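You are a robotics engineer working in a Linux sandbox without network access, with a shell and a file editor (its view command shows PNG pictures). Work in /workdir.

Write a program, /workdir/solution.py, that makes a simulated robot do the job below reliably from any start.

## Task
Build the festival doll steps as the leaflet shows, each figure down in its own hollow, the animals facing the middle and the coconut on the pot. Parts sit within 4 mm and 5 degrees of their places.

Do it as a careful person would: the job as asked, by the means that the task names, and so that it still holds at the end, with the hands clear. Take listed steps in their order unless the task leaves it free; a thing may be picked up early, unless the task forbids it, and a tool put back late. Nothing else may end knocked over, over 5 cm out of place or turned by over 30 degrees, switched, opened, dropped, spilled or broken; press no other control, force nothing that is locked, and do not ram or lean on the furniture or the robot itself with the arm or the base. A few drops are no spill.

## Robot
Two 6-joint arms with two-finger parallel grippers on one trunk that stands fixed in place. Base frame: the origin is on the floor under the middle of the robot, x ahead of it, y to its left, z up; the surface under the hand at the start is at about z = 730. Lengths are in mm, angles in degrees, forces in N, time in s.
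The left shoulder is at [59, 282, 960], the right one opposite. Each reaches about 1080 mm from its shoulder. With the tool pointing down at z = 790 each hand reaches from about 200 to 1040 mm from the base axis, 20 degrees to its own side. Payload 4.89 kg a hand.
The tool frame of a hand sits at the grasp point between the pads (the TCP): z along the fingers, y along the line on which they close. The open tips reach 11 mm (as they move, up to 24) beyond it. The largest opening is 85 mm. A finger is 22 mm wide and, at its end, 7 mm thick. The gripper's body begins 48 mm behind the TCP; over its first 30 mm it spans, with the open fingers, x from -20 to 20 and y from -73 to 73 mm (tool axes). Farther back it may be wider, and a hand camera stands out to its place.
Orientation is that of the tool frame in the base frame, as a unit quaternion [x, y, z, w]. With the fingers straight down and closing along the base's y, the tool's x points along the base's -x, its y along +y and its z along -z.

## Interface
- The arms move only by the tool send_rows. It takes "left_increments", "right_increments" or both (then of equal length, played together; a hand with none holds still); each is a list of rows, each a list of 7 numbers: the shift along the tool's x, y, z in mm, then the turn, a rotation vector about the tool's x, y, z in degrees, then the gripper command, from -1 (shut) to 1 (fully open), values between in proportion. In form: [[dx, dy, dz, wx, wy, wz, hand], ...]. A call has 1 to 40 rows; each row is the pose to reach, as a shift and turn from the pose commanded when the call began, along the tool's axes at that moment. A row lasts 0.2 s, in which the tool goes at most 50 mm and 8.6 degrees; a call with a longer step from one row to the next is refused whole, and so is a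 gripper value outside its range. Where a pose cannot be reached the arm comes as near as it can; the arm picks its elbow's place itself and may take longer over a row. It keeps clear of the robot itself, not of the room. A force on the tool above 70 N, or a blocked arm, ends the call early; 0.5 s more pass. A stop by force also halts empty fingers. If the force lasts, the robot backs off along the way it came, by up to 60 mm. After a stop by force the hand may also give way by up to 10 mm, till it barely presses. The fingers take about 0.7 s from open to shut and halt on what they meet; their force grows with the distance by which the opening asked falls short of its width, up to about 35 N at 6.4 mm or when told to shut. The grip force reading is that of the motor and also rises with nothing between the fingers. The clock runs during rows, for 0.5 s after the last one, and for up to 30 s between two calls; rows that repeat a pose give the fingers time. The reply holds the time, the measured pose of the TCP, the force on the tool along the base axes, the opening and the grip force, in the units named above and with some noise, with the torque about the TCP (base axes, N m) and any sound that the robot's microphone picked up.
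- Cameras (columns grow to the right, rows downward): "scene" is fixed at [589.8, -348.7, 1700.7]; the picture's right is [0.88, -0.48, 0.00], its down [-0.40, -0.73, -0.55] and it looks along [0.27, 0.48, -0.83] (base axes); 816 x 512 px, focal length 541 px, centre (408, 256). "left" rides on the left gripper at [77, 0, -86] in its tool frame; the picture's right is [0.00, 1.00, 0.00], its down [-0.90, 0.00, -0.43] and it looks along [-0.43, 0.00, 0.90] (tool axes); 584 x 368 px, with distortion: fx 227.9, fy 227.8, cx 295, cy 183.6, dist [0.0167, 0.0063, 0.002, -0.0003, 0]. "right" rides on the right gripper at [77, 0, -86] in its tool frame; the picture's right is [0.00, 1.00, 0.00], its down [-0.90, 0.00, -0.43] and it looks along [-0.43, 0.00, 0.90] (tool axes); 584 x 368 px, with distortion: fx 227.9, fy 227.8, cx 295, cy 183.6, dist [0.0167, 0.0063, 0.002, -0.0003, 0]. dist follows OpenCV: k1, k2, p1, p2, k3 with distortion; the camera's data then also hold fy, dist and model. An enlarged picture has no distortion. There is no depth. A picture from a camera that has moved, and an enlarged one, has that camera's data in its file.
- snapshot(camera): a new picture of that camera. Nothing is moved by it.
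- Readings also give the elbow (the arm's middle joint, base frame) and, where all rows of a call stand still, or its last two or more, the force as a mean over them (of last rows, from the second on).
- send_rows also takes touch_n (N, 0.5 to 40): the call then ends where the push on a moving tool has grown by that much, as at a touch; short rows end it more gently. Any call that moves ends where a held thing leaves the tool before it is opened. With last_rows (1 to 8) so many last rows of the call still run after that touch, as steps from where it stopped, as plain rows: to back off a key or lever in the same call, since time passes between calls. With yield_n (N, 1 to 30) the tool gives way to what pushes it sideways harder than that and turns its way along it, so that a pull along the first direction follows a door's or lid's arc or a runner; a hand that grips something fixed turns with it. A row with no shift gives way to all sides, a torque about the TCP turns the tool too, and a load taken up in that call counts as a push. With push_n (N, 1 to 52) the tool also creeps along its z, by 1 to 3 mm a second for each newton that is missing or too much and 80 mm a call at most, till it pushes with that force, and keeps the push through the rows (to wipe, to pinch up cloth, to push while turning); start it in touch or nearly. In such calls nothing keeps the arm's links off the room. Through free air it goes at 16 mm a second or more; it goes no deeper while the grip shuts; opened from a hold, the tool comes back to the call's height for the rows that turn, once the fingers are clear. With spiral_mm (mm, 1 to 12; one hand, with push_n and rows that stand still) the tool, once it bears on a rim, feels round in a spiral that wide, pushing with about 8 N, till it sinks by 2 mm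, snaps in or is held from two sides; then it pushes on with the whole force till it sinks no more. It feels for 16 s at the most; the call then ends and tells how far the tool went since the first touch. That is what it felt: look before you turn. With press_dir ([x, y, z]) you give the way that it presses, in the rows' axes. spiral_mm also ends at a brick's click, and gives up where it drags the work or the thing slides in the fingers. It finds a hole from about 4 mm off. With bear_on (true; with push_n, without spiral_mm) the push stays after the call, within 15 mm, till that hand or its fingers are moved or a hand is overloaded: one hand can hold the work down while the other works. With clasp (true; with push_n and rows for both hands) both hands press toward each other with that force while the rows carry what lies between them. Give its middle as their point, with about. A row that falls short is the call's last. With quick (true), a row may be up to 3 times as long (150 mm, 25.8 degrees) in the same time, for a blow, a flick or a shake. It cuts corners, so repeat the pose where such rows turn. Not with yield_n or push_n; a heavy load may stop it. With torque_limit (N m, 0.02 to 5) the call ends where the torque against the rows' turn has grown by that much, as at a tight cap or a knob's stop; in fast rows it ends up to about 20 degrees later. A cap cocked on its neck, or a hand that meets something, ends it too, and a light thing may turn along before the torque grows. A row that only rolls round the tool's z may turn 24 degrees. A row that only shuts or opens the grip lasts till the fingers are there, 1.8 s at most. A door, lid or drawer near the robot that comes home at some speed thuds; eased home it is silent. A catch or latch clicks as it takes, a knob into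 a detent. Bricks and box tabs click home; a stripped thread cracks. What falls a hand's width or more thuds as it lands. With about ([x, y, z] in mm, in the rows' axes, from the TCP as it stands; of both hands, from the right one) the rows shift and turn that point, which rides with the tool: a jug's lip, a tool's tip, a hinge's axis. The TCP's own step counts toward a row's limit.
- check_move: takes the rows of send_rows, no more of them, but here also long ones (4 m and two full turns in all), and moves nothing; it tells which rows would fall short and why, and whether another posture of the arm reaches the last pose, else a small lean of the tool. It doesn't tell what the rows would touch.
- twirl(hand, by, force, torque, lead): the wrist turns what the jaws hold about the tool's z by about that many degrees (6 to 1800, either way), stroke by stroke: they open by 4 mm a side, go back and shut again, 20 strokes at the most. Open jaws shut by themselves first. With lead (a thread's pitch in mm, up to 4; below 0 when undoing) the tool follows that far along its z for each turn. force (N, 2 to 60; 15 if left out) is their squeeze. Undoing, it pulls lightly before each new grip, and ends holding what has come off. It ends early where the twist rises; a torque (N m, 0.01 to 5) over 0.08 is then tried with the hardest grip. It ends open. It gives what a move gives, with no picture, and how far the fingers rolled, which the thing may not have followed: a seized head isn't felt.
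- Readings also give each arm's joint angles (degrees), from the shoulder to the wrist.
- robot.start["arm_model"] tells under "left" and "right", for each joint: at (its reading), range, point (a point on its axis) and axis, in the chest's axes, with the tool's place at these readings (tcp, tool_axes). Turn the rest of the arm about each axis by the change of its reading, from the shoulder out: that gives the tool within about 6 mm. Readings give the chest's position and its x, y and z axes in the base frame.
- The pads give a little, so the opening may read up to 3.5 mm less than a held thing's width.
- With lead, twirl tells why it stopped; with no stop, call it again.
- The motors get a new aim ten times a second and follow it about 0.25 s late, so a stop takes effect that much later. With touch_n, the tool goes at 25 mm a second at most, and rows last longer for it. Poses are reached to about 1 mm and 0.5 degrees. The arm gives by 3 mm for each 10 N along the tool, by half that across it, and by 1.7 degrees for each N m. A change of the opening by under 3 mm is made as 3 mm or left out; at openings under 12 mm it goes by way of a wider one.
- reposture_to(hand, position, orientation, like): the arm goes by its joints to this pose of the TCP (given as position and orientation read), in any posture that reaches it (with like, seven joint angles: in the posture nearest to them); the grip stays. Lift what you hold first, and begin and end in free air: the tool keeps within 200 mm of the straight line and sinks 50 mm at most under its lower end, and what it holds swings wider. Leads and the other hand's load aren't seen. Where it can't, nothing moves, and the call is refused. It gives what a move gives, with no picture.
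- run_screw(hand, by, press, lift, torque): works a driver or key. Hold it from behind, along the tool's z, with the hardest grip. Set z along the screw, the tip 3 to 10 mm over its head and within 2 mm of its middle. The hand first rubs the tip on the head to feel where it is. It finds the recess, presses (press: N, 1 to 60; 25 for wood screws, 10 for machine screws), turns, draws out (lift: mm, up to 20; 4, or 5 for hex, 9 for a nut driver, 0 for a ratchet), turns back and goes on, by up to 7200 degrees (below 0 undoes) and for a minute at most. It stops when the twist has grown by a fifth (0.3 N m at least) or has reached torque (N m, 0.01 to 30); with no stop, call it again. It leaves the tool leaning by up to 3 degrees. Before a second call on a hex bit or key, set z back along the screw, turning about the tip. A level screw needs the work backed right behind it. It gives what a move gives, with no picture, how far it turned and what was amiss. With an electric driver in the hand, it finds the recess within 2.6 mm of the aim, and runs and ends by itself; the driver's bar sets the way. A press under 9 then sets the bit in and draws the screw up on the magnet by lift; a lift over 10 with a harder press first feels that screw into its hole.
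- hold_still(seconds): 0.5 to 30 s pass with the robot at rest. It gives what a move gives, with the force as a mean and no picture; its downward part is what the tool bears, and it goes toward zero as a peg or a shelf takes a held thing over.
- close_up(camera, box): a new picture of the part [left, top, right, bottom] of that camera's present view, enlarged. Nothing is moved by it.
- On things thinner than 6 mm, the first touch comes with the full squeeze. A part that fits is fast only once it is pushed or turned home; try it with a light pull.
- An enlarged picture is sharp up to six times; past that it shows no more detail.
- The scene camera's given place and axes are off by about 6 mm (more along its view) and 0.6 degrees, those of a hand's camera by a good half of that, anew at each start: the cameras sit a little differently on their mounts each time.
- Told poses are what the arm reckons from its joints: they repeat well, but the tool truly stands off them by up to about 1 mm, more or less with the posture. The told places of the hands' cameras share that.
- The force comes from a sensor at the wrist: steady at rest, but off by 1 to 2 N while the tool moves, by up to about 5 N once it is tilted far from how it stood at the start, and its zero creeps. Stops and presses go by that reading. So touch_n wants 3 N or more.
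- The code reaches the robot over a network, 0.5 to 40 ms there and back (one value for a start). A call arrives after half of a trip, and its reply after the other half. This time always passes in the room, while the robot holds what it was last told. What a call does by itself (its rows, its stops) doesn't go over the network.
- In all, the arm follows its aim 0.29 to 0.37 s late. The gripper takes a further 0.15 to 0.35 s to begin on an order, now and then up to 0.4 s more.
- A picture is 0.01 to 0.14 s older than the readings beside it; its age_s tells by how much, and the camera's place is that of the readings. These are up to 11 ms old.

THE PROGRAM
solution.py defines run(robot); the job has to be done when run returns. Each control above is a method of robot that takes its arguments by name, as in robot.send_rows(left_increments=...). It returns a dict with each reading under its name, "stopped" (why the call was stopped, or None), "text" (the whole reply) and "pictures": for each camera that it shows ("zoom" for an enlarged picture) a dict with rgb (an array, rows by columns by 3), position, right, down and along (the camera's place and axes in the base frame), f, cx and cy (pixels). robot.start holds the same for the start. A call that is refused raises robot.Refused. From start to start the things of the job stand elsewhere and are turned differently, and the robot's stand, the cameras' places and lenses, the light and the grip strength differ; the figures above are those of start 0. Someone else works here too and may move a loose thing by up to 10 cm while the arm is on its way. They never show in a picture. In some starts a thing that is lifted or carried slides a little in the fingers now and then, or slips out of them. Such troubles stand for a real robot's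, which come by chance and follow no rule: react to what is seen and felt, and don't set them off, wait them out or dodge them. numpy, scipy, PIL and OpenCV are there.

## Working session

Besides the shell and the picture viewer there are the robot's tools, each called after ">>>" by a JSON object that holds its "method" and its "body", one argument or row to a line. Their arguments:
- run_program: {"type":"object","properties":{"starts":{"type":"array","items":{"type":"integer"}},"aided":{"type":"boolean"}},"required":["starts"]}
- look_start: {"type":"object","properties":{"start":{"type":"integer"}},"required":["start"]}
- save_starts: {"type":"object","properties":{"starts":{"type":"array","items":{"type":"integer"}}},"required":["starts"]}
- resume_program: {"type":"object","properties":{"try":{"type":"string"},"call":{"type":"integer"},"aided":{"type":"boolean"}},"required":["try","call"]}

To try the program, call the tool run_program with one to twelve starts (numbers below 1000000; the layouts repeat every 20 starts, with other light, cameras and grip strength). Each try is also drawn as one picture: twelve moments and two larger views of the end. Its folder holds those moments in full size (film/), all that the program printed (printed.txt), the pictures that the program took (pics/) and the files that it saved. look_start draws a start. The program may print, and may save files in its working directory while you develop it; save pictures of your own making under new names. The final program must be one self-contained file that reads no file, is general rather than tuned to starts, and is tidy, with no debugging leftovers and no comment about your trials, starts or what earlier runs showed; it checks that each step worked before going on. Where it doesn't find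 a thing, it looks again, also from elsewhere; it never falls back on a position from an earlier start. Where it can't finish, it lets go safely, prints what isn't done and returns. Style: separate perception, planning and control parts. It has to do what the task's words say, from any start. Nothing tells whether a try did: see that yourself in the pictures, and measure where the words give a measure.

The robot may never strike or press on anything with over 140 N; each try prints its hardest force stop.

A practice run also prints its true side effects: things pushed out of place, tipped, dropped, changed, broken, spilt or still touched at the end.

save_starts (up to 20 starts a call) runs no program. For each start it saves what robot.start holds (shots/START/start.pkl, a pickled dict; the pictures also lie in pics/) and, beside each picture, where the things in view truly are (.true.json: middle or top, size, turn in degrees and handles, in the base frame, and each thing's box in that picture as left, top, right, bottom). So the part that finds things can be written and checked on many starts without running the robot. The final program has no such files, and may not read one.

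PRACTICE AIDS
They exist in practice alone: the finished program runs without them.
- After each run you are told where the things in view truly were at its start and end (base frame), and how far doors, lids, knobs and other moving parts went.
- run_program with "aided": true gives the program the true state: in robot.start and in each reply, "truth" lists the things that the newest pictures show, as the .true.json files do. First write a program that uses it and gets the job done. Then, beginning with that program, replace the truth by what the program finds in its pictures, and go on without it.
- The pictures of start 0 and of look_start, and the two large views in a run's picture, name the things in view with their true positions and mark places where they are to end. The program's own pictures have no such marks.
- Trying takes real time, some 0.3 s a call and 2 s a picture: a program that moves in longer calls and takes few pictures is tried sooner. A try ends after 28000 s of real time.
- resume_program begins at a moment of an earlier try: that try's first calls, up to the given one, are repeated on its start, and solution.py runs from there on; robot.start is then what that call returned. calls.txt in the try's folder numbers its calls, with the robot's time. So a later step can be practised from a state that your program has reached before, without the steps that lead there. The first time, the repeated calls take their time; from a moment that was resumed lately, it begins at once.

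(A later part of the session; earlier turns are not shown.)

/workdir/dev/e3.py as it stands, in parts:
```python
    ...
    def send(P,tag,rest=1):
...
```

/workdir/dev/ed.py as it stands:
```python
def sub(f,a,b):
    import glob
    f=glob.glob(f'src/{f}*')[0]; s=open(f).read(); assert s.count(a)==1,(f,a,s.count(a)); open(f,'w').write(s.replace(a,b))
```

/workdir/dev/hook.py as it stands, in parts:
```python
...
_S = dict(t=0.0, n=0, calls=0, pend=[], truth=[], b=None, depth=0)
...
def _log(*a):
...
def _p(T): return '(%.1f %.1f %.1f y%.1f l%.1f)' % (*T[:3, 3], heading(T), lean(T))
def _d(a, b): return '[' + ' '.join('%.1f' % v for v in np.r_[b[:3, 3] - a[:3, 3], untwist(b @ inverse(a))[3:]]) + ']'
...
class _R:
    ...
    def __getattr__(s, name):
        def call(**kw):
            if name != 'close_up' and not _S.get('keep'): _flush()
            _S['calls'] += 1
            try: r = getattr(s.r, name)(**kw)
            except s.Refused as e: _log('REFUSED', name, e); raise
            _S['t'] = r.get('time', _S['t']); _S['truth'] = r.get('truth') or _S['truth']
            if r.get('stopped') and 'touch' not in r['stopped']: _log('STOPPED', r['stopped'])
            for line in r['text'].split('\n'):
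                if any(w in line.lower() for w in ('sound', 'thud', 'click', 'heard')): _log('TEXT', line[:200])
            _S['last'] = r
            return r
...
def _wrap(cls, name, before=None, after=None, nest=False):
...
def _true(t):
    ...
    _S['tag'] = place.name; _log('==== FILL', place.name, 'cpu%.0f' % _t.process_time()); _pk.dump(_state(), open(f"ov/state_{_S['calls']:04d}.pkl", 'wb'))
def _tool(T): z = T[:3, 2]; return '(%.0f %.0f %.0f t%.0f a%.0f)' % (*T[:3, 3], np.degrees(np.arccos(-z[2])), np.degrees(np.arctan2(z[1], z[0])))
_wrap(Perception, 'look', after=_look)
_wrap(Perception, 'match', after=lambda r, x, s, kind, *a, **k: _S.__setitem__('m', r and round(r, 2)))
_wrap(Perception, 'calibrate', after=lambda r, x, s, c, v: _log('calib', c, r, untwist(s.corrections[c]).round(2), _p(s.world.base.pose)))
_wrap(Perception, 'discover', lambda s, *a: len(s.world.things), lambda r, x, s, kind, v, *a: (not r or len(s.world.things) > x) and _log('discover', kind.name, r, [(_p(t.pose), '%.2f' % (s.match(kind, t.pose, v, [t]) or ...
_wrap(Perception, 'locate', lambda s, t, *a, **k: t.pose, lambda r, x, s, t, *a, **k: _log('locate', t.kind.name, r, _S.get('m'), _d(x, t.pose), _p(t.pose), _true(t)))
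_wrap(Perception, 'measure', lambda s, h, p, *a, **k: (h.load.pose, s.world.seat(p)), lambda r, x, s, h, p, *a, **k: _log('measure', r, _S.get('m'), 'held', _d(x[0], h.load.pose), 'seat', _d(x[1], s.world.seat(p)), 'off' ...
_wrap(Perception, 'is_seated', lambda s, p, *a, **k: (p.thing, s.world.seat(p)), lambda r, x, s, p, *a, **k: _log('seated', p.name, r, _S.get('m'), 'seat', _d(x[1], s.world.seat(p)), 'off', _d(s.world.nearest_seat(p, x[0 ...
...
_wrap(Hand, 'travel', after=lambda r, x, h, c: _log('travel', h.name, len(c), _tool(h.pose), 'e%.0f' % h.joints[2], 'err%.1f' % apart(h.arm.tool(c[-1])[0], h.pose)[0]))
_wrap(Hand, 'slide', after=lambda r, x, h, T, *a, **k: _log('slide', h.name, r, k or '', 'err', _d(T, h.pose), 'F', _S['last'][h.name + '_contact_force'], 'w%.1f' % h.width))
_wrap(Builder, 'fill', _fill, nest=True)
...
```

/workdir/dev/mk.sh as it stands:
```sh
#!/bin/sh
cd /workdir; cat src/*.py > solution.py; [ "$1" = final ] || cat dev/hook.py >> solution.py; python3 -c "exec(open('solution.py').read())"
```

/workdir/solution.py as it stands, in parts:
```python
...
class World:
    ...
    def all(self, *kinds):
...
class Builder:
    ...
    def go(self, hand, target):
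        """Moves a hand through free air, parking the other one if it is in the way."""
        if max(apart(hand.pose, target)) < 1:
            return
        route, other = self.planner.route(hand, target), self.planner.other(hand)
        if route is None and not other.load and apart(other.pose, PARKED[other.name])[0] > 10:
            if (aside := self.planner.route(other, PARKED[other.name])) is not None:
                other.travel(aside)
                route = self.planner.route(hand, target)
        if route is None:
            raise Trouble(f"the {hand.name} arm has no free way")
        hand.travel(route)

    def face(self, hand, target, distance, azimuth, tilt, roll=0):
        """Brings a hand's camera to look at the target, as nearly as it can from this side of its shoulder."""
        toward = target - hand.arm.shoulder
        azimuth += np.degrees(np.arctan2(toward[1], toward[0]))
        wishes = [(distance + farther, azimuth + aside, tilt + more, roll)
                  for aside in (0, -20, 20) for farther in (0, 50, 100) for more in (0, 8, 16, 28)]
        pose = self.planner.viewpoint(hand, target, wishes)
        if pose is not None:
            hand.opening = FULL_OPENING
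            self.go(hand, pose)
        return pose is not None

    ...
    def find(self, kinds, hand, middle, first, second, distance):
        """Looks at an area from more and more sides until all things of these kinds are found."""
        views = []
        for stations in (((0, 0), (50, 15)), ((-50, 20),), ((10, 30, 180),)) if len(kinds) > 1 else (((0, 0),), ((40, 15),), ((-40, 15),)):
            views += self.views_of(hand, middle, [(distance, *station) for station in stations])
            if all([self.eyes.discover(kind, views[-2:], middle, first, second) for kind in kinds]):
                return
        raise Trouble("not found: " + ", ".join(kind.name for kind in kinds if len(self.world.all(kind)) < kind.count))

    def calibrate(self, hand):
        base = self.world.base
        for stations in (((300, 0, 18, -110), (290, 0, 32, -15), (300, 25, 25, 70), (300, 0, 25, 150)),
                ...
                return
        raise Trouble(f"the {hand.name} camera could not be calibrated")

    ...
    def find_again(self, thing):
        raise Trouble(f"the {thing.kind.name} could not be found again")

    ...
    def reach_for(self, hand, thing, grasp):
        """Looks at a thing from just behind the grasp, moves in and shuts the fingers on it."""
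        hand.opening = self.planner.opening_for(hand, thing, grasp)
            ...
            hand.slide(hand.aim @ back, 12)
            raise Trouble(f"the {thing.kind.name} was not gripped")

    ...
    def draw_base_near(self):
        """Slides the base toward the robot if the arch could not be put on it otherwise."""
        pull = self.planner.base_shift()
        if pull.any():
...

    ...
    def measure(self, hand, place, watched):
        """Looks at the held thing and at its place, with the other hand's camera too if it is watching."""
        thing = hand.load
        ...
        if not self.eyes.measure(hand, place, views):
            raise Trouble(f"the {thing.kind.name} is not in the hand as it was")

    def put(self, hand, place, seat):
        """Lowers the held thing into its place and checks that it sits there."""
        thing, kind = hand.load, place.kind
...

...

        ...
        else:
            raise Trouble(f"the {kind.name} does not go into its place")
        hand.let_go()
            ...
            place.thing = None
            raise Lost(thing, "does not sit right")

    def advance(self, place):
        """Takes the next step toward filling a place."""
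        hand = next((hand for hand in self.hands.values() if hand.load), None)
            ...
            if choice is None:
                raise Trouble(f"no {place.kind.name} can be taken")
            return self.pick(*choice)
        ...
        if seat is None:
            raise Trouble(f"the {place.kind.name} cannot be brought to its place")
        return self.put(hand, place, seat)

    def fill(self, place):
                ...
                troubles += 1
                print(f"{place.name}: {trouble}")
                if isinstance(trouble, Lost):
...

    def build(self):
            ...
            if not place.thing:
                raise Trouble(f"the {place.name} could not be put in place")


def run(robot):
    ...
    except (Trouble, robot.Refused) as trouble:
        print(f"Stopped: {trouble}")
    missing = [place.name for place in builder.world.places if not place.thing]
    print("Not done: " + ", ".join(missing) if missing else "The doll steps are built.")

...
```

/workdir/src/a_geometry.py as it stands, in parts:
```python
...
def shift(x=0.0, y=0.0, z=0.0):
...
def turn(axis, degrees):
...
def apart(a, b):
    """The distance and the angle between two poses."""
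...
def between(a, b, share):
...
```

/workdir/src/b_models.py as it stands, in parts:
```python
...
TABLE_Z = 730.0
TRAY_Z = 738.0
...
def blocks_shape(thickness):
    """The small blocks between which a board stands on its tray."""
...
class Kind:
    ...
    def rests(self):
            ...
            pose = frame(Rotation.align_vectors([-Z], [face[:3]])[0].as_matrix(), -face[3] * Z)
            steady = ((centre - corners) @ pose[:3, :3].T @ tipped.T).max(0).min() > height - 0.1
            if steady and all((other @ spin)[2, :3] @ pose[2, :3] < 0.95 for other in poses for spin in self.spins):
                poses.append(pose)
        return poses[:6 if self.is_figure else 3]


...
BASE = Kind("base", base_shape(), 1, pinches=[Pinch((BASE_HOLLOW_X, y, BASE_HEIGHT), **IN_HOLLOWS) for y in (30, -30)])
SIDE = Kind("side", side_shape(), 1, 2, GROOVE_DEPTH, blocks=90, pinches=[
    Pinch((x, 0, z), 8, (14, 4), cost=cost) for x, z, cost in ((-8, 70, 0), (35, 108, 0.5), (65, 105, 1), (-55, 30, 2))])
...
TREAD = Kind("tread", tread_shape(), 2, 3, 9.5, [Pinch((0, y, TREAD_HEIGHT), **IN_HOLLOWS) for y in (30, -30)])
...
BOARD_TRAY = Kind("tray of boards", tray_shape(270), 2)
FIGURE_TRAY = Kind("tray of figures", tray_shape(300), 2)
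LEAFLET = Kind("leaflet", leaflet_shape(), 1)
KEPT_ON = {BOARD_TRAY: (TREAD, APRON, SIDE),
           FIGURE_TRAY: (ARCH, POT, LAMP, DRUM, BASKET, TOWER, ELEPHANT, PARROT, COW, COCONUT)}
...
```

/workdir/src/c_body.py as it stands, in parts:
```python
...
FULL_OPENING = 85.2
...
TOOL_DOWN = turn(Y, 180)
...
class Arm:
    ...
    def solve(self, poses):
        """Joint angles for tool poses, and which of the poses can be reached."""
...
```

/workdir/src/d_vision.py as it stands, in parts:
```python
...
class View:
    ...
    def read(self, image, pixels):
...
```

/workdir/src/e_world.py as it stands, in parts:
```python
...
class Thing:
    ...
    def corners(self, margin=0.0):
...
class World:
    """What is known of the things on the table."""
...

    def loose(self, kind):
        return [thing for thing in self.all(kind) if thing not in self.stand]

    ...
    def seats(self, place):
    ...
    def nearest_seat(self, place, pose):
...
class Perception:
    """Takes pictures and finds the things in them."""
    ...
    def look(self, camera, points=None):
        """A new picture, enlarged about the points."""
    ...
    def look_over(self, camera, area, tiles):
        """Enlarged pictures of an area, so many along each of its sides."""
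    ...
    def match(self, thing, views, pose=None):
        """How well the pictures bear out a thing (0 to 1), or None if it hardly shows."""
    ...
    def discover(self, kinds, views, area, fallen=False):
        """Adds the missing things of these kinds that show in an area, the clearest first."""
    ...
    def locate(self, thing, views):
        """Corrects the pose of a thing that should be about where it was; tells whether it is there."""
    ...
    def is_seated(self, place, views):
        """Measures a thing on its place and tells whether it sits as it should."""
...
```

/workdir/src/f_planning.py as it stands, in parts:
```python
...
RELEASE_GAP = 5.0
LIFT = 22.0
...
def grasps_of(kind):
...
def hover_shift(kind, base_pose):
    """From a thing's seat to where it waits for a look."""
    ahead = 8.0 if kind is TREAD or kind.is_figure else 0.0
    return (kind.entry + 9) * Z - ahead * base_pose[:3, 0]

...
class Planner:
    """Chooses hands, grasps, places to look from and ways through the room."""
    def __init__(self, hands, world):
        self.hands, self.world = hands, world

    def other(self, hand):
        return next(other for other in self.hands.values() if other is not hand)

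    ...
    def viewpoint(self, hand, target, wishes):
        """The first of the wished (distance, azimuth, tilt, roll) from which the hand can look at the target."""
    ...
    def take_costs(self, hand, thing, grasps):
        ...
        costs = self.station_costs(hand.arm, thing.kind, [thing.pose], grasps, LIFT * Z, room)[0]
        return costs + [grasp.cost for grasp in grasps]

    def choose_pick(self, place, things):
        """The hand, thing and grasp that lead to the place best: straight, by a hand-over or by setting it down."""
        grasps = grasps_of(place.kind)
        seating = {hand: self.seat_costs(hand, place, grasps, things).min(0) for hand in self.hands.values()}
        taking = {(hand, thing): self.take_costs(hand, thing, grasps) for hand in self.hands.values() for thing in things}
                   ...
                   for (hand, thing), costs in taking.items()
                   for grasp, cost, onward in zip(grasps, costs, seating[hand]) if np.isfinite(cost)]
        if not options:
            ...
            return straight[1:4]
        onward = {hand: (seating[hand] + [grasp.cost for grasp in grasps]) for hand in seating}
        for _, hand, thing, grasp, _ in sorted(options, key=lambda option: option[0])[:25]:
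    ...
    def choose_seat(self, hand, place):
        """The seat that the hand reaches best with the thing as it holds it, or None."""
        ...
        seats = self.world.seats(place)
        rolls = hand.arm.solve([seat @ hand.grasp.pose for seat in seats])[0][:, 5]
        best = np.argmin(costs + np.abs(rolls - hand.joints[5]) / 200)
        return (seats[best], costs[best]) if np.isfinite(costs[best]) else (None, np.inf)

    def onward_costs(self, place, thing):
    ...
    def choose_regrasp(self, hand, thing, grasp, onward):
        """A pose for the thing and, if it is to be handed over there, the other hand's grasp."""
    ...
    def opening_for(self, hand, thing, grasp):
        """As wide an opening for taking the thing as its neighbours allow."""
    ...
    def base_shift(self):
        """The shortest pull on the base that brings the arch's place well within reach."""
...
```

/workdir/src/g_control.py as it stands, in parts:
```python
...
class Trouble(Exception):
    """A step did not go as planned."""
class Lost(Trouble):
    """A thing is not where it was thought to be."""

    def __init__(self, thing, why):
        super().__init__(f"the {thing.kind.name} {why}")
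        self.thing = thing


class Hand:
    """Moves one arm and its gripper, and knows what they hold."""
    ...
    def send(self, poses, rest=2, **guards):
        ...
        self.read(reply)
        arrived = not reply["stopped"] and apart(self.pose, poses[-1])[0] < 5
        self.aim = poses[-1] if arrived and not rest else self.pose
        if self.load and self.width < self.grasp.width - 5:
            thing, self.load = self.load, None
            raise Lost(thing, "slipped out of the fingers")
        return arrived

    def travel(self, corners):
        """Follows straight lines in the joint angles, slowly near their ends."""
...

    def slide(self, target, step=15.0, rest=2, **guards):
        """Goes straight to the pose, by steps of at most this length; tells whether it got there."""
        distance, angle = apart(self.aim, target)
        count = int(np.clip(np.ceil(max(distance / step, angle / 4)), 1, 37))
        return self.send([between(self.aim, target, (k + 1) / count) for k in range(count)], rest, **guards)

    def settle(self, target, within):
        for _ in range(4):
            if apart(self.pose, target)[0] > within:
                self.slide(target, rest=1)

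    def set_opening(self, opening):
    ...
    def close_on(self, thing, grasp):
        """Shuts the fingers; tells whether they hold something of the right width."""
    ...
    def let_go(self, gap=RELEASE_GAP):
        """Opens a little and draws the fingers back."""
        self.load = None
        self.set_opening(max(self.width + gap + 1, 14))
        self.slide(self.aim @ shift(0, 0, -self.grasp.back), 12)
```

```bash
cd /workdir; python3 - <<'E'
exec(open('dev/ed.py').read())
sub('b','.max(0).min() > height - 0.1','.max(0).min() > height + 0.01')
sub('b','poses[:6 if self.is_figure else 3]','poses[:5 if self.is_figure else 3]')
sub('f','''    ahead = 8.0 if kind is TREAD or kind.is_figure else 0.0
    return (kind.entry + 9) * Z - ahead * base_pose[:3, 0]''','''    return (kind.entry + 12) * Z + (11 * base_pose[:3, 1] if kind is SIDE else -9 * base_pose[:3, 0])''')
sub('f','''        self.hands, self.world = hands, world

    def other''','''        self.hands, self.world = hands, world
        self.failed = set()

    def other''')
sub('f','''        return costs + [grasp.cost for grasp in grasps]

    def choose_pick''','''        return costs + [grasp.cost + 15 * ((hand, thing, grasp) in self.failed) for grasp in grasps]

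    def turning_costs(self, place, thing):
        """For each seat, a cost of turning the thing round to it."""
        return np.array([apart(seat, thing.pose)[1] / (200 if thing.kind.is_figure else 40) for seat in self.world.seats(place)])

    def choose_pick''')
sub('f','''things).min(0) for hand in self.hands.values()}''','''things) for hand in self.hands.values()}''')
sub('f','''                   for grasp, cost, onward in zip(grasps, costs, seating[hand]) if np.isfinite(cost)]''',
'''                   for grasp, cost, onward in zip(grasps, costs, (seating[hand].T + self.turning_costs(place, thing)).min(1))
                   if np.isfinite(cost)]''')
sub('f','''{hand: (seating[hand] + [grasp.cost for grasp in grasps]) for hand in seating}''','''{hand: seating[hand].min(0) + [grasp.cost for grasp in grasps] for hand in seating}''')
sub('f','''        rolls = hand.arm.solve([seat @ hand.grasp.pose for seat in seats])[0][:, 5]
        best = np.argmin(costs + np.abs(rolls - hand.joints[5]) / 200)
''','''        best = np.argmin(costs + self.turning_costs(place, hand.load))
''')
sub('g','''        arrived = not reply["stopped"] and apart(self.pose, poses[-1])[0] < 5
        self.aim = poses[-1] if arrived and not rest else self.pose
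''','''        arrived = not reply["stopped"] and apart(self.pose, poses[-1])[0] < 5
        if arrived:
            self.aim = between(poses[-1], self.pose, 0.35 if rest else 0)
        else:
            way = [between(a, b, share) for a, b in zip([self.aim] + poses, poses) for share in np.linspace(0, 1, 12)]
            nearest = min(way, key=lambda pose: sum(apart(pose, self.pose)))
            self.aim = nearest if max(apart(nearest, self.pose)) < 2 else self.pose
''')
sub('g','''    def slide(self, target, step=15.0, rest=2, **guards):
        """Goes straight to the pose, by steps of at most this length; tells whether it got there."""
        distance, angle = apart(self.aim, target)
        count = int(np.clip(np.ceil(max(distance / step, angle / 4)), 1, 37))
        return self.send([between(self.aim, target, (k + 1) / count) for k in range(count)], rest, **guards)

    def settle(self, target, within):
        for _ in range(4):
            if apart(self.pose, target)[0] > within:
                self.slide(target, rest=1)
''','''    def slide(self, *legs, rest=0, **guards):
        """Goes straight to the pose of each leg, by steps of at most its length; tells whether it got there."""
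        poses = [self.aim]
        for target, step in legs:
            distance, angle = apart(poses[-1], target)
            count = int(np.clip(np.ceil(max(distance / step, angle / 4)), 1, 24))
            poses += [between(poses[-1], target, (k + 1) / count) for k in range(count)]
        return self.send(poses[1:], rest, **guards)
''')
sub('g','''        self.slide(self.aim @ shift(0, 0, -self.grasp.back), 12)''','''        self.slide((self.aim @ shift(0, 0, -16), 8), (self.aim @ shift(0, 0, -self.grasp.back), 16), rest=1)''')
sub('g','''        self.set_opening(max(self.width + gap + 1, 14))''','''        self.set_opening(max(self.width + gap + 0.5, 14))''')
sub('g','''    def __init__(self, thing, why):
        super().__init__(f"the {thing.kind.name} {why}")
        self.thing = thing
''','''    def __init__(self, thing, why):
        super().__init__(f"the {thing.kind.name} {why}")
        self.thing = thing
''')
E
cat > src/h_job.py <<'E'


# =============================================================================
# The job
# =============================================================================

PARKED = {"left": shift(480, 520, 1030) @ TOOL_DOWN, "right": shift(480, -440, 1030) @ TOOL_DOWN}
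WORK_AREA = {"left": np.array([830.0, 400.0, TABLE_Z]), "right": np.array([830.0, -80.0, TABLE_Z])}
STATIONS = ((0, 5), (50, 15), (-50, 20), (10, 30, 180))


class Builder:
    def __init__(self, robot):
        self.world = World()
        self.hands = {name: Hand(robot, name) for name in ("left", "right")}
        self.eyes = Perception(robot, self.hands, self.world)
        self.planner = Planner(self.hands, self.world)

    # ---- getting about -------------------------------------------------------

    def go(self, hand, target):
        """Moves a hand through free air, parking the other one if it is in the way."""
        if max(apart(hand.pose, target)) < 1:
            return
        route, other = self.planner.route(hand, target), self.planner.other(hand)
        if route is None and not other.load and apart(other.pose, PARKED[other.name])[0] > 10:
            if (aside := self.planner.route(other, PARKED[other.name])) is not None:
                other.travel(aside)
                route = self.planner.route(hand, target)
        if route is None:
            raise Trouble(f"the {hand.name} arm has no free way")
        hand.travel(route)

    def face(self, hand, target, distance, azimuth, tilt, roll=0):
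        """Brings a hand's camera to look at the target, as nearly as it can from this side of its shoulder."""
        toward = target - hand.arm.shoulder
        azimuth += np.degrees(np.arctan2(toward[1], toward[0]))
        wishes = [(distance + farther, azimuth + aside, tilt + more, roll)
                  for aside in (0, -20, 20) for farther in (0, 50, 100) for more in (0, 8, 16, 28)]
        pose = self.planner.viewpoint(hand, target, wishes)
        if pose is None:
            return False
        hand.opening = FULL_OPENING
        try:
            self.go(hand, pose)
        except Trouble:
            return False
        return True

    # ---- learning where things are -------------------------------------------

    def find(self, kinds, hand, area, distance, tiles=1, least=1, fallen=False):
        """Looks at an area from more and more sides until all things of these kinds are found."""
        views = []
        for station in STATIONS:
            if self.face(hand, area[0], distance, *station):
                views.append(self.eyes.look_over(hand.name, area, tiles))
            if len(views) >= least:
                self.eyes.discover(kinds, sum(views[-2:], []), area, fallen)
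                if not self.world.missing(kinds):
                    return True
        return False

    def find_first(self, kinds, *how):
        if not self.find(kinds, *how):
            raise Trouble("not found: " + ", ".join(kind.name for kind in self.world.missing(kinds)))

    def calibrate(self, hand):
        base = self.world.base
        for stations in (((300, 0, 18, -110), (290, 0, 32, -15), (300, 25, 25, 70), (300, 0, 25, 150)),
                         ((330, 20, 25, 120), (330, -20, 25, 40), (330, 0, 35, -50), (330, 0, 20, -130))):
            views = [self.eyes.look(hand.name, base.corners(15)) for station in stations if self.face(hand, base.middle, *station)]
            if len(views) > 2 and self.eyes.calibrate(hand.name, views):
                return
        raise Trouble(f"the {hand.name} camera could not be calibrated")

    def survey(self):
        left, right = self.hands.values()
        self.find_first([BASE], left, (WORK_AREA["left"] - 150 * Y, 150 * X, 200 * Y), 430)
        for hand, kind in ((left, BOARD_TRAY), (right, FIGURE_TRAY)):
            self.calibrate(hand)
            middle = WORK_AREA[hand.name] + (120 * Y if hand is left else 0)
            self.find_first([kind], hand, (middle, 200 * X, 200 * Y), 450)
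            tray = self.world.all(kind)[0]
            if hand is left:
                self.eyes.discover([LEAFLET], [self.eyes.look("scene")], (middle + 300 * X, 130 * X, 250 * Y))
            area = tray.middle + 20 * Z, 175 * tray.pose[:3, 0], 155 * tray.pose[:3, 1]
            self.find_first(KEPT_ON[kind], hand, area, 340, 1 if hand is left else 2, 2)
        boards = [thing for thing in self.world.things if thing.kind.blocks is not None]
        self.world.fixtures += [(blocks_shape(8), board.pose @ turn(Z, board.kind.blocks)) for board in boards]
        self.world.unexplored = []

    def find_again(self, thing):
        """Searches where a thing was last, then farther around."""
        world, middle = self.world, np.r_[thing.middle[:2], TRAY_Z + 20]
        world.forget(thing)
        hands = sorted((hand for hand in self.hands.values() if not hand.load), key=lambda hand: np.linalg.norm(hand.arm.shoulder - middle))
        size = thing.kind.shape.radius
        for hand, reach, distance in ((hands[0], 125, 260 + size), (hands[-1], 260, 400 + size)):
            if self.find([thing.kind], hand, (middle, reach * X, reach * Y), distance, 2 if thing.kind.is_figure else 1, 2, True):
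                return
        raise Trouble(f"the {thing.kind.name} could not be found again")

    # ---- taking and leaving --------------------------------------------------

    def reach_for(self, hand, thing, grasp):
        """Looks at a thing from just behind the grasp, moves in and shuts the fingers on it."""
        self.planner.failed.add((hand, thing, grasp))
        hand.opening = self.planner.opening_for(hand, thing, grasp)
        back = shift(0, 0, -grasp.back)
        self.go(hand, thing.pose @ grasp.pose @ back)
        if abs(hand.width - hand.opening) > 3:
            hand.set_opening(hand.opening)
        if not self.eyes.locate(thing, [self.eyes.look(hand.name, thing.corners(8))]):
            raise Lost(thing, "is not where it was")
        target = thing.pose @ grasp.pose
        if not hand.slide((target @ shift(0, 0, 4 - grasp.back), 5), (target, 5), touch_n=6) or not hand.close_on(thing, grasp):
            hand.set_opening(grasp.width + 14)
            hand.slide((hand.aim @ back, 12))
            raise Trouble(f"the {thing.kind.name} was not gripped")
        self.planner.failed.discard((hand, thing, grasp))

    def pick(self, hand, thing, grasp):
        self.reach_for(hand, thing, grasp)
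        hand.slide((shift(0, 0, LIFT) @ hand.aim, 8))

    def hand_over(self, giver, pose, grasp):
        thing = giver.load
        self.go(giver, pose @ giver.grasp.pose)
        self.reach_for(self.planner.other(giver), thing, grasp)
        giver.let_go(2 * RELEASE_GAP)

    def set_down(self, hand, pose):
        self.go(hand, shift(0, 0, LIFT) @ pose @ hand.grasp.pose)
        hand.slide((shift(0, 0, 8) @ pose @ hand.grasp.pose, 5), (shift(0, 0, -6) @ pose @ hand.grasp.pose, 2), touch_n=3)
        hand.let_go()

    def draw_base_near(self):
        """Slides the base toward the robot if the arch could not be put on it otherwise."""
        pull = self.planner.base_shift()
        if pull.any():
            base, hand = self.world.base, self.hands["left"]
            grasps = grasps_of(BASE)
            self.reach_for(hand, base, grasps[np.argmin(self.planner.take_costs(hand, base, grasps))])
            hand.slide((shift(*pull) @ hand.aim, 5))
            hand.let_go()

    # ---- building ------------------------------------------------------------

    def measure(self, hand, place, watched):
        """Looks at the held thing and at its place, with the other hand's camera too if it is watching."""
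        thing = hand.load
        seat = Thing(thing.kind, self.world.nearest_seat(place, thing.pose))
        points = np.vstack([thing.corners(8), seat.corners(30)])
        views = [self.eyes.look(hand.name, points)]
        if watched:
            views.append(self.eyes.look(self.planner.other(hand).name, points))
        held, stand = self.eyes.measure(hand, place, views)
        if not stand:
            raise Trouble("the stand is not where it was")
        if not held:
            raise Trouble(f"the {thing.kind.name} is not in the hand as it was")

    def put(self, hand, place, seat):
        """Lowers the held thing into its place and checks that it sits there."""
        thing, kind = hand.load, place.kind
        hover = shift(*hover_shift(kind, self.world.base.pose))
        self.go(hand, hover @ seat @ hand.grasp.pose)
        watched = not kind.is_figure and self.face(self.planner.other(hand), self.world.base.middle + 70 * Z, 440, 5, 35)
        for _ in range(4):
            self.measure(hand, place, watched)
            seated = self.world.nearest_seat(place, thing.pose) @ hand.grasp.pose
            above, rim, below = (shift(0, 0, height) @ seated for height in (kind.entry + 7, kind.entry + 2, -3))
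            hand.slide((above, 5), (rim, 2), (below, 2), touch_n=4 if kind.is_figure else 9)
            if hand.pose[2, 3] - seated[2, 3] < 1.8:
                break
            hand.slide((above, 8), (hover @ seated, 8), rest=2)
        else:
            raise Trouble(f"the {kind.name} does not go into its place")
        hand.let_go()
        place.thing = thing
        if not self.eyes.is_seated(place, [self.eyes.look(hand.name, thing.corners(25))]):
            raise Lost(thing, "does not sit right")

    def advance(self, place):
        """Takes the next step toward filling a place."""
        hand = next((hand for hand in self.hands.values() if hand.load), None)
        if hand is None:
            choice = self.planner.choose_pick(place, self.world.loose(place.kind))
            if choice is None:
                raise Trouble(f"no {place.kind.name} can be taken")
            return self.pick(*choice)
        seat, cost = self.planner.choose_seat(hand, place)
        regrasp = cost > 25 and self.planner.choose_regrasp(hand, hand.load, hand.grasp, self.planner.onward_costs(place, hand.load))
        if regrasp:
            return self.set_down(hand, regrasp[0]) if regrasp[1] is None else self.hand_over(hand, *regrasp)
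        if seat is None:
            raise Trouble(f"the {place.kind.name} cannot be brought to its place")
        return self.put(hand, place, seat)

    def fill(self, place):
        troubles = 0
        for _ in range(20):
            if place.thing or troubles > 3:
                return
            try:
                self.advance(place)
            except Trouble as trouble:
                troubles += 1
                print(f"{place.name}: {trouble}")
                if isinstance(trouble, Lost):
                    self.find_again(trouble.thing)

    def build(self):
        self.survey()
        self.draw_base_near()
        for place in self.world.places:
            if not place.thing:
                self.fill(place)
            if not place.thing:
                raise Trouble(f"the {place.name} could not be put in place")
        for hand in self.hands.values():
            self.go(hand, PARKED[hand.name])


def run(robot):
    builder = Builder(robot)
    try:
        builder.build()
    except (Trouble, robot.Refused) as trouble:
        print(f"Stopped: {trouble}")
    missing = [place.name for place in builder.world.places if not place.thing]
    print("Not done: " + ", ".join(missing) if missing else "The doll steps are built.")
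E
python3 - <<'E'
exec(open('dev/ed.py').read())
sub('e','''    def loose(self, kind):''','''    def forget(self, thing):
        self.things.remove(thing)
        for place in self.places:
            if place.thing is thing:
                place.thing = None

    def loose(self, kind):''')
s=open('dev/hook.py').read()
s=s.replace("_wrap(Perception, 'match', after=lambda r, x, s, kind, *a, **k: _S.__setitem__('m', r and round(r, 2)))","_wrap(Perception, 'match', after=lambda r, x, s, kind, *a, **k: _S.update(m0=_S.get('m'), m=r and round(r, 2)))")
i=s.index("_wrap(Perception, 'discover'"); j=s.index("_wrap(Perception, 'locate'")
s=s[:i]+"""def _disc(r, x, s, kinds, v, *a):
    for t in s.world.things[x:]: _log('discover', t.kind.name, _p(t.pose), '%.2f' % (s.match(t, v) or 0), _true(t))
    if s.world.missing(kinds): _log('MISSING', [k.name for k in s.world.missing(kinds)])
_wrap(Perception, 'discover', lambda s, *a: len(s.world.things), _disc)
"""+s[j:]
s=s.replace("_log('measure', r, _S.get('m'),","_log('measure', [int(v) for v in r], _S.get('m0'), _S.get('m'),")
s=s.replace("""lambda r, x, h, T, *a, **k: _log('slide', h.name, r, k or '', 'err', _d(T, h.pose),""","""lambda r, x, h, *a, **k: _log('slide', h.name, r, k or '', 'err', _d(a[-1][0], h.pose),""")
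s=s.replace("if r.get('stopped') and 'touch' not in r['stopped']","if r.get('stopped') and 'as much as was asked' not in r['stopped']")
s=s.replace("np.degrees(np.arccos(-z[2])), np","np.degrees(np.arccos(min(1, -z[2]))), np")
open('dev/hook.py','w').write(s)
E
dev/mk.sh; python3 dev/t19.py | head -14
```

```text
base [[0.0, -0.0, 1.0], [-0.0, -1.0, -0.0]]
side [[-0.0, -1.0, -0.0], [0.0, 1.0, -0.0]]
apron [[1.0, -0.0, -0.0], [0.0, -0.0, 1.0]]
arch [[1.0, -0.0, -0.0], [-1.0, 0.0, -0.0]]
tread [[0.0, -0.0, 1.0], [1.0, -0.0, -0.0]]
parrot [[-0.37, 0.89, 0.25], [-0.37, -0.89, 0.25], [0.04, 0.97, 0.22], [0.04, -0.97, 0.22]]
elephant [[-0.01, -0.98, 0.18], [-0.01, 0.98, 0.18], [-0.09, -0.0, 1.0], [-0.99, -0.0, -0.11]]
cow [[-0.05, -0.96, 0.27], [-0.05, 0.96, 0.27], [-0.99, -0.0, -0.13], [-0.91, -0.38, -0.17]]
tower [[0.0, 0.97, 0.22]]
drum [[-0.79, -0.61, 0.02], [0.0, -0.0, 1.0]]
pot [[0.0, -0.0, 1.0], [0.99, 0.13, -0.0], [0.88, -0.37, 0.29]]
lamp [[-0.61, -0.79, 0.11]]
basket [[-0.92, -0.38, 0.02], [-0.61, -0.79, 0.02]]
coconut [[0.8, 0.11, 0.58], [-0.98, 0.13, 0.16], [0.0, -0.0, 1.0]]
```

>>> {"method": "run_program", "body": {
  "starts": [0,2,5,9,13,17],
  "aided": true
}}

```text
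start 0: the program ran to its end; ended at 175 s after 68 calls; force stops 0; side effects: none; picture: runs/013_start0/film.png
truly, at the start (base frame, mm): grooved stand base middle [839.0, 234.0, 739.0], turned -87.0 degrees; stepped side middle [911.0, 527.0, 805.0], turned -88.0 degrees; stepped side middle [950.0, 529.0, 805.0], turned -88.0 degrees; patterned apron middle [872.0, 526.0, 752.0], turned -88.0 degrees; painted arch middle [986.0, -69.0, 795.0], turned -82.0 degrees; stand tread middle [674.0, 517.0, 743.0], turned -88.0 degrees; stand tread middle [748.0, 521.0, 743.0], turned -88.0 degrees; stand tread middle [822.0, 524.0, 743.0], turned -88.0 degrees; toy parrot middle [894.0, -81.0, 764.0], turned 8.0 degrees; toy pot middle [731.0, -164.0, 756.0], turned -82.0 degrees; toy parrot middle [789.0, 26.0, 764.0], turned 8.0 degrees; toy elephant middle [822.0, -212.0, 761.0], turned -172.0 degrees; toy tower middle [888.0, -21.0, 767.0], turned -82.0 degrees; toy elephant middle [705.0, 14.0, 761.0], turned -172.0 degrees; toy cow middle [809.0, -93.0, 765.0], turned 8.0 degrees; toy drum middle [715.0, -45.0, 761.0], turned -82.0 degrees
truly, at the end (base frame, mm): grooved stand base middle [839.0, 234.0, 739.0], turned -87.0 degrees; stepped side middle [859.0, 333.0, 802.0], turned 3.0 degrees; stepped side middle [869.0, 137.0, 802.0], turned 3.0 degrees; patterned apron middle [872.0, 526.0, 752.0], turned -88.0 degrees; painted arch middle [986.0, -69.0, 795.0], turned -82.0 degrees; stand tread middle [674.0, 517.0, 743.0], turned -88.0 degrees; stand tread middle [748.0, 521.0, 743.0], turned -88.0 degrees; stand tread middle [822.0, 524.0, 743.0], turned -88.0 degrees; toy parrot middle [894.0, -81.0, 764.0], turned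 8.0 degrees; toy pot middle [731.0, -164.0, 756.0], turned -82.0 degrees; toy parrot middle [789.0, 26.0, 764.0], turned 8.0 degrees; toy elephant middle [822.0, -212.0, 761.0], turned -172.0 degrees; toy tower middle [888.0, -21.0, 767.0], turned -82.0 degrees; toy elephant middle [705.0, 14.0, 761.0], turned -172.0 degrees; toy cow middle [809.0, -93.0, 765.0], turned 8.0 degrees; toy drum middle [715.0, -45.0, 761.0], turned -82.0 degrees
arch: no arch can be taken
arch: no arch can be taken
arch: no arch can be taken
arch: no arch can be taken
Stopped: the arch could not be put in place
Not done: arch, apron, low tread, middle tread, top tread, pot, left parrot, right parrot, coconut, tower, left elephant, right elephant, drum, left cow, right cow, basket, left lamp, right lamp
sim 175 cpu 86 wall 730 calls 68 pics 32

start 2: the program did not end by itself; ended at 76 s after 38 calls; force stops 0; side effects: none; picture: runs/013_start2/film.png
truly, at the start (base frame, mm): grooved stand base middle [855.0, 229.0, 739.0], turned -80.0 degrees; stepped side middle [906.0, 537.0, 805.0], turned -90.0 degrees; stepped side middle [945.0, 537.0, 805.0], turned -90.0 degrees; patterned apron middle [867.0, 537.0, 752.0], turned -90.0 degrees; painted arch middle [972.0, -101.0, 795.0], turned -91.0 degrees; stand tread middle [669.0, 536.0, 743.0], turned -90.0 degrees; stand tread middle [743.0, 536.0, 743.0], turned -90.0 degrees; stand tread middle [817.0, 536.0, 743.0], turned -90.0 degrees; toy parrot middle [880.0, -99.0, 764.0], turned -1.0 degrees; toy pot middle [706.0, -156.0, 756.0], turned -91.0 degrees; toy parrot middle [793.0, 22.0, 764.0], turned -1.0 degrees; toy elephant middle [788.0, -218.0, 761.0], turned 179.0 degrees; toy tower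 middle [883.0, -39.0, 767.0], turned -91.0 degrees; toy elephant middle [708.0, 24.0, 761.0], turned 179.0 degrees; toy cow middle [794.0, -98.0, 765.0], turned -1.0 degrees; toy drum middle [708.0, -36.0, 761.0], turned -91.0 degrees
truly, at the end (base frame, mm): grooved stand base middle [855.0, 229.0, 739.0], turned -80.0 degrees; stepped side middle [906.0, 537.0, 805.0], turned -90.0 degrees; stepped side middle [945.0, 537.0, 805.0], turned -90.0 degrees; patterned apron middle [867.0, 537.0, 752.0], turned -90.0 degrees; painted arch middle [972.0, -101.0, 795.0], turned -91.0 degrees; stand tread middle [669.0, 536.0, 743.0], turned -90.0 degrees; stand tread middle [743.0, 536.0, 743.0], turned -90.0 degrees; stand tread middle [817.0, 536.0, 743.0], turned -90.0 degrees; toy parrot middle [880.0, -99.0, 764.0], turned -1.0 degrees; toy pot middle [706.0, -156.0, 756.0], turned -91.0 degrees; toy parrot middle [793.0, 22.0, 764.0], turned -1.0 degrees; toy elephant middle [788.0, -218.0, 761.0], turned 179.0 degrees; toy tower middle [883.0, -39.0, 767.0], turned -91.0 degrees; toy elephant middle [708.0, 24.0, 761.0], turned 179.0 degrees; toy cow middle [794.0, -98.0, 765.0], turned -1.0 degrees; toy drum middle [708.0, -36.0, 761.0], turned -91.0 degrees

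start 5: the program did not end by itself; ended at 77 s after 38 calls; force stops 0; side effects: none; picture: runs/013_start5/film.png
truly, at the start (base frame, mm): grooved stand base middle [794.0, 228.0, 739.0], turned -88.0 degrees; stepped side middle [909.0, 540.0, 805.0], turned -94.0 degrees; stepped side middle [947.0, 537.0, 805.0], turned -94.0 degrees; patterned apron middle [870.0, 543.0, 752.0], turned -94.0 degrees; painted arch middle [950.0, -71.0, 795.0], turned -87.0 degrees; stand tread middle [672.0, 557.0, 743.0], turned -94.0 degrees; stand tread middle [746.0, 552.0, 743.0], turned -94.0 degrees; stand tread middle [820.0, 546.0, 743.0], turned -94.0 degrees; toy parrot middle [858.0, -76.0, 764.0], turned 3.0 degrees; toy pot middle [688.0, -144.0, 756.0], turned -87.0 degrees; toy parrot middle [762.0, 40.0, 764.0], turned 3.0 degrees; toy elephant middle [774.0, -200.0, 761.0], turned -177.0 degrees; toy tower middle [857.0, -16.0, 767.0], turned -87.0 degrees; toy elephant middle [677.0, 35.0, 761.0], turned -177.0 degrees; toy cow middle [772.0, -80.0, 765.0], turned 3.0 degrees; toy drum middle [682.0, -25.0, 761.0], turned -87.0 degrees
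truly, at the end (base frame, mm): grooved stand base middle [794.0, 228.0, 739.0], turned -88.0 degrees; stepped side middle [909.0, 540.0, 805.0], turned -94.0 degrees; stepped side middle [947.0, 537.0, 805.0], turned -94.0 degrees; patterned apron middle [870.0, 543.0, 752.0], turned -94.0 degrees; painted arch middle [950.0, -71.0, 795.0], turned -87.0 degrees; stand tread middle [672.0, 557.0, 743.0], turned -94.0 degrees; stand tread middle [746.0, 552.0, 743.0], turned -94.0 degrees; stand tread middle [820.0, 546.0, 743.0], turned -94.0 degrees; toy parrot middle [858.0, -76.0, 764.0], turned 3.0 degrees; toy pot middle [688.0, -144.0, 756.0], turned -87.0 degrees; toy parrot middle [762.0, 40.0, 764.0], turned 3.0 degrees; toy elephant middle [774.0, -200.0, 761.0], turned -177.0 degrees; toy tower middle [857.0, -16.0, 767.0], turned -87.0 degrees; toy elephant middle [677.0, 35.0, 761.0], turned -177.0 degrees; toy cow middle [772.0, -80.0, 765.0], turned 3.0 degrees; toy drum middle [682.0, -25.0, 761.0], turned -87.0 degrees

start 9: the program did not end by itself; ended at 79 s after 38 calls; force stops 0; side effects: none; picture: runs/013_start9/film.png
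truly, at the start (base frame, mm): grooved stand base middle [863.0, 226.0, 739.0], turned -93.0 degrees; stepped side middle [917.0, 530.0, 805.0], turned -98.0 degrees; stepped side middle [955.0, 525.0, 805.0], turned -98.0 degrees; patterned apron middle [878.0, 536.0, 752.0], turned -98.0 degrees; painted arch middle [956.0, -70.0, 795.0], turned -85.0 degrees; stand tread middle [682.0, 562.0, 743.0], turned -98.0 degrees; stand tread middle [755.0, 552.0, 743.0], turned -98.0 degrees; stand tread middle [828.0, 542.0, 743.0], turned -98.0 degrees; toy parrot middle [865.0, -78.0, 764.0], turned 5.0 degrees; toy pot middle [697.0, -153.0, 756.0], turned -85.0 degrees; toy parrot middle [765.0, 34.0, 764.0], turned 5.0 degrees; toy elephant middle [785.0, -205.0, 761.0], turned -175.0 degrees; toy tower middle [862.0, -18.0, 767.0], turned -85.0 degrees; toy elephant middle [680.0, 27.0, 761.0], turned -175.0 degrees; toy cow middle [779.0, -85.0, 765.0], turned 5.0 degrees; toy drum middle [687.0, -33.0, 761.0], turned -85.0 degrees
truly, at the end (base frame, mm): grooved stand base middle [863.0, 226.0, 739.0], turned -93.0 degrees; stepped side middle [917.0, 530.0, 805.0], turned -98.0 degrees; stepped side middle [955.0, 525.0, 805.0], turned -98.0 degrees; patterned apron middle [878.0, 536.0, 752.0], turned -98.0 degrees; painted arch middle [956.0, -70.0, 795.0], turned -85.0 degrees; stand tread middle [682.0, 562.0, 743.0], turned -98.0 degrees; stand tread middle [755.0, 552.0, 743.0], turned -98.0 degrees; stand tread middle [828.0, 542.0, 743.0], turned -98.0 degrees; toy parrot middle [865.0, -78.0, 764.0], turned 5.0 degrees; toy pot middle [697.0, -153.0, 756.0], turned -85.0 degrees; toy parrot middle [765.0, 34.0, 764.0], turned 5.0 degrees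; toy elephant middle [785.0, -205.0, 761.0], turned -175.0 degrees; toy tower middle [862.0, -18.0, 767.0], turned -85.0 degrees; toy elephant middle [680.0, 27.0, 761.0], turned -175.0 degrees; toy cow middle [779.0, -85.0, 765.0], turned 5.0 degrees; toy drum middle [687.0, -33.0, 761.0], turned -85.0 degrees

start 13: the program ran to its end; ended at 182 s after 70 calls; force stops 0; side effects: go arch is still touched; picture: runs/013_start13/film.png
truly, at the start (base frame, mm): grooved stand base middle [833.0, 224.0, 739.0], turned -94.0 degrees; stepped side middle [901.0, 520.0, 805.0], turned -89.0 degrees; stepped side middle [940.0, 521.0, 805.0], turned -89.0 degrees; patterned apron middle [862.0, 519.0, 752.0], turned -89.0 degrees; painted arch middle [968.0, -77.0, 795.0], turned -87.0 degrees; stand tread middle [664.0, 514.0, 743.0], turned -89.0 degrees; stand tread middle [738.0, 516.0, 743.0], turned -89.0 degrees; stand tread middle [812.0, 517.0, 743.0], turned -89.0 degrees; toy parrot middle [876.0, -82.0, 764.0], turned 3.0 degrees; toy pot middle [707.0, -152.0, 756.0], turned -87.0 degrees; toy parrot middle [779.0, 33.0, 764.0], turned 3.0 degrees; toy elephant middle [793.0, -207.0, 761.0], turned -177.0 degrees; toy tower middle [875.0, -22.0, 767.0], turned -87.0 degrees; toy elephant middle [695.0, 28.0, 761.0], turned -177.0 degrees; toy cow middle [790.0, -87.0, 765.0], turned 3.0 degrees; toy drum middle [700.0, -32.0, 761.0], turned -87.0 degrees
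truly, at the end (base frame, mm): grooved stand base middle [833.0, 224.0, 739.0], turned -94.0 degrees; stepped side middle [865.0, 320.0, 802.0], turned -4.0 degrees; stepped side middle [850.0, 124.0, 802.0], turned -4.0 degrees; patterned apron middle [862.0, 519.0, 752.0], turned -89.0 degrees; painted arch middle [968.0, -77.0, 817.0], turned -87.0 degrees; stand tread middle [664.0, 514.0, 743.0], turned -89.0 degrees; stand tread middle [738.0, 516.0, 743.0], turned -89.0 degrees; stand tread middle [812.0, 517.0, 743.0], turned -89.0 degrees; toy parrot middle [876.0, -82.0, 764.0], turned 3.0 degrees; toy pot middle [707.0, -152.0, 756.0], turned -87.0 degrees; toy parrot middle [779.0, 33.0, 764.0], turned 3.0 degrees; toy elephant middle [793.0, -207.0, 761.0], turned -177.0 degrees; toy tower middle [875.0, -22.0, 767.0], turned -87.0 degrees; toy elephant middle [695.0, 28.0, 761.0], turned -177.0 degrees; toy cow middle [790.0, -87.0, 765.0], turned 3.0 degrees; toy drum middle [700.0, -32.0, 761.0], turned -87.0 degrees
arch: the left arm has no free way
arch: the left arm has no free way
arch: the left arm has no free way
arch: the left arm has no free way
Stopped: the arch could not be put in place
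Not done: arch, apron, low tread, middle tread, top tread, pot, left parrot, right parrot, coconut, tower, left elephant, right elephant, drum, left cow, right cow, basket, left lamp, right lamp
sim 182 cpu 94 wall 798 calls 70 pics 31

start 17: the program ran to its end; ended at 338 s after 139 calls; force stops 0; side effects: none; picture: runs/013_start17/film.png
truly, at the start (base frame, mm): grooved stand base middle [840.0, 220.0, 739.0], turned -90.0 degrees; stepped side middle [918.0, 498.0, 805.0], turned -92.0 degrees; stepped side middle [957.0, 497.0, 805.0], turned -92.0 degrees; patterned apron middle [879.0, 500.0, 752.0], turned -92.0 degrees; painted arch middle [952.0, -96.0, 795.0], turned -95.0 degrees; stand tread middle [681.0, 505.0, 743.0], turned -92.0 degrees; stand tread middle [755.0, 503.0, 743.0], turned -92.0 degrees; stand tread middle [829.0, 501.0, 743.0], turned -92.0 degrees; toy parrot middle [860.0, -88.0, 764.0], turned -5.0 degrees; toy pot middle [682.0, -132.0, 756.0], turned -95.0 degrees; toy parrot middle [781.0, 40.0, 764.0], turned -5.0 degrees; toy elephant middle [760.0, -199.0, 761.0], turned 175.0 degrees; toy tower middle [868.0, -28.0, 767.0], turned -95.0 degrees; toy elephant middle [697.0, 47.0, 761.0], turned 175.0 degrees; toy cow middle [775.0, -80.0, 765.0], turned -5.0 degrees; toy drum middle [693.0, -12.0, 761.0], turned -95.0 degrees
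truly, at the end (base frame, mm): grooved stand base middle [840.0, 220.0, 739.0], turned -90.0 degrees; stepped side middle [865.0, 318.0, 802.0], turned 0.0 degrees; stepped side middle [865.0, 122.0, 802.0], turned 0.0 degrees; patterned apron middle [788.0, 220.0, 763.0], turned -90.0 degrees; painted arch middle [939.0, 220.0, 889.0], turned -90.0 degrees; stand tread middle [690.0, 534.0, 743.0], turned -91.0 degrees; stand tread middle [801.0, 220.0, 783.0], turned -90.0 degrees; stand tread middle [854.0, 220.0, 823.0], turned -90.0 degrees; toy parrot middle [860.0, -88.0, 764.0], turned -5.0 degrees; toy pot middle [683.0, -132.0, 756.0], turned -95.0 degrees; toy parrot middle [781.0, 40.0, 764.0], turned -5.0 degrees; toy elephant middle [760.0, -199.0, 761.0], turned 175.0 degrees; toy tower middle [868.0, -28.0, 767.0], turned -95.0 degrees; toy elephant middle [697.0, 47.0, 761.0], turned 175.0 degrees; toy cow middle [775.0, -80.0, 765.0], turned -5.0 degrees; toy drum middle [693.0, -12.0, 761.0], turned -95.0 degrees
low tread: the tread is not where it was
top tread: no tread can be taken
top tread: no tread can be taken
top tread: no tread can be taken
top tread: no tread can be taken
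Stopped: the top tread could not be put in place
Not done: top tread, pot, left parrot, right parrot, coconut, tower, left elephant, right elephant, drum, left cow, right cow, basket, left lamp, right lamp
sim 338 cpu 121 wall 1200 calls 139 pics 58
```

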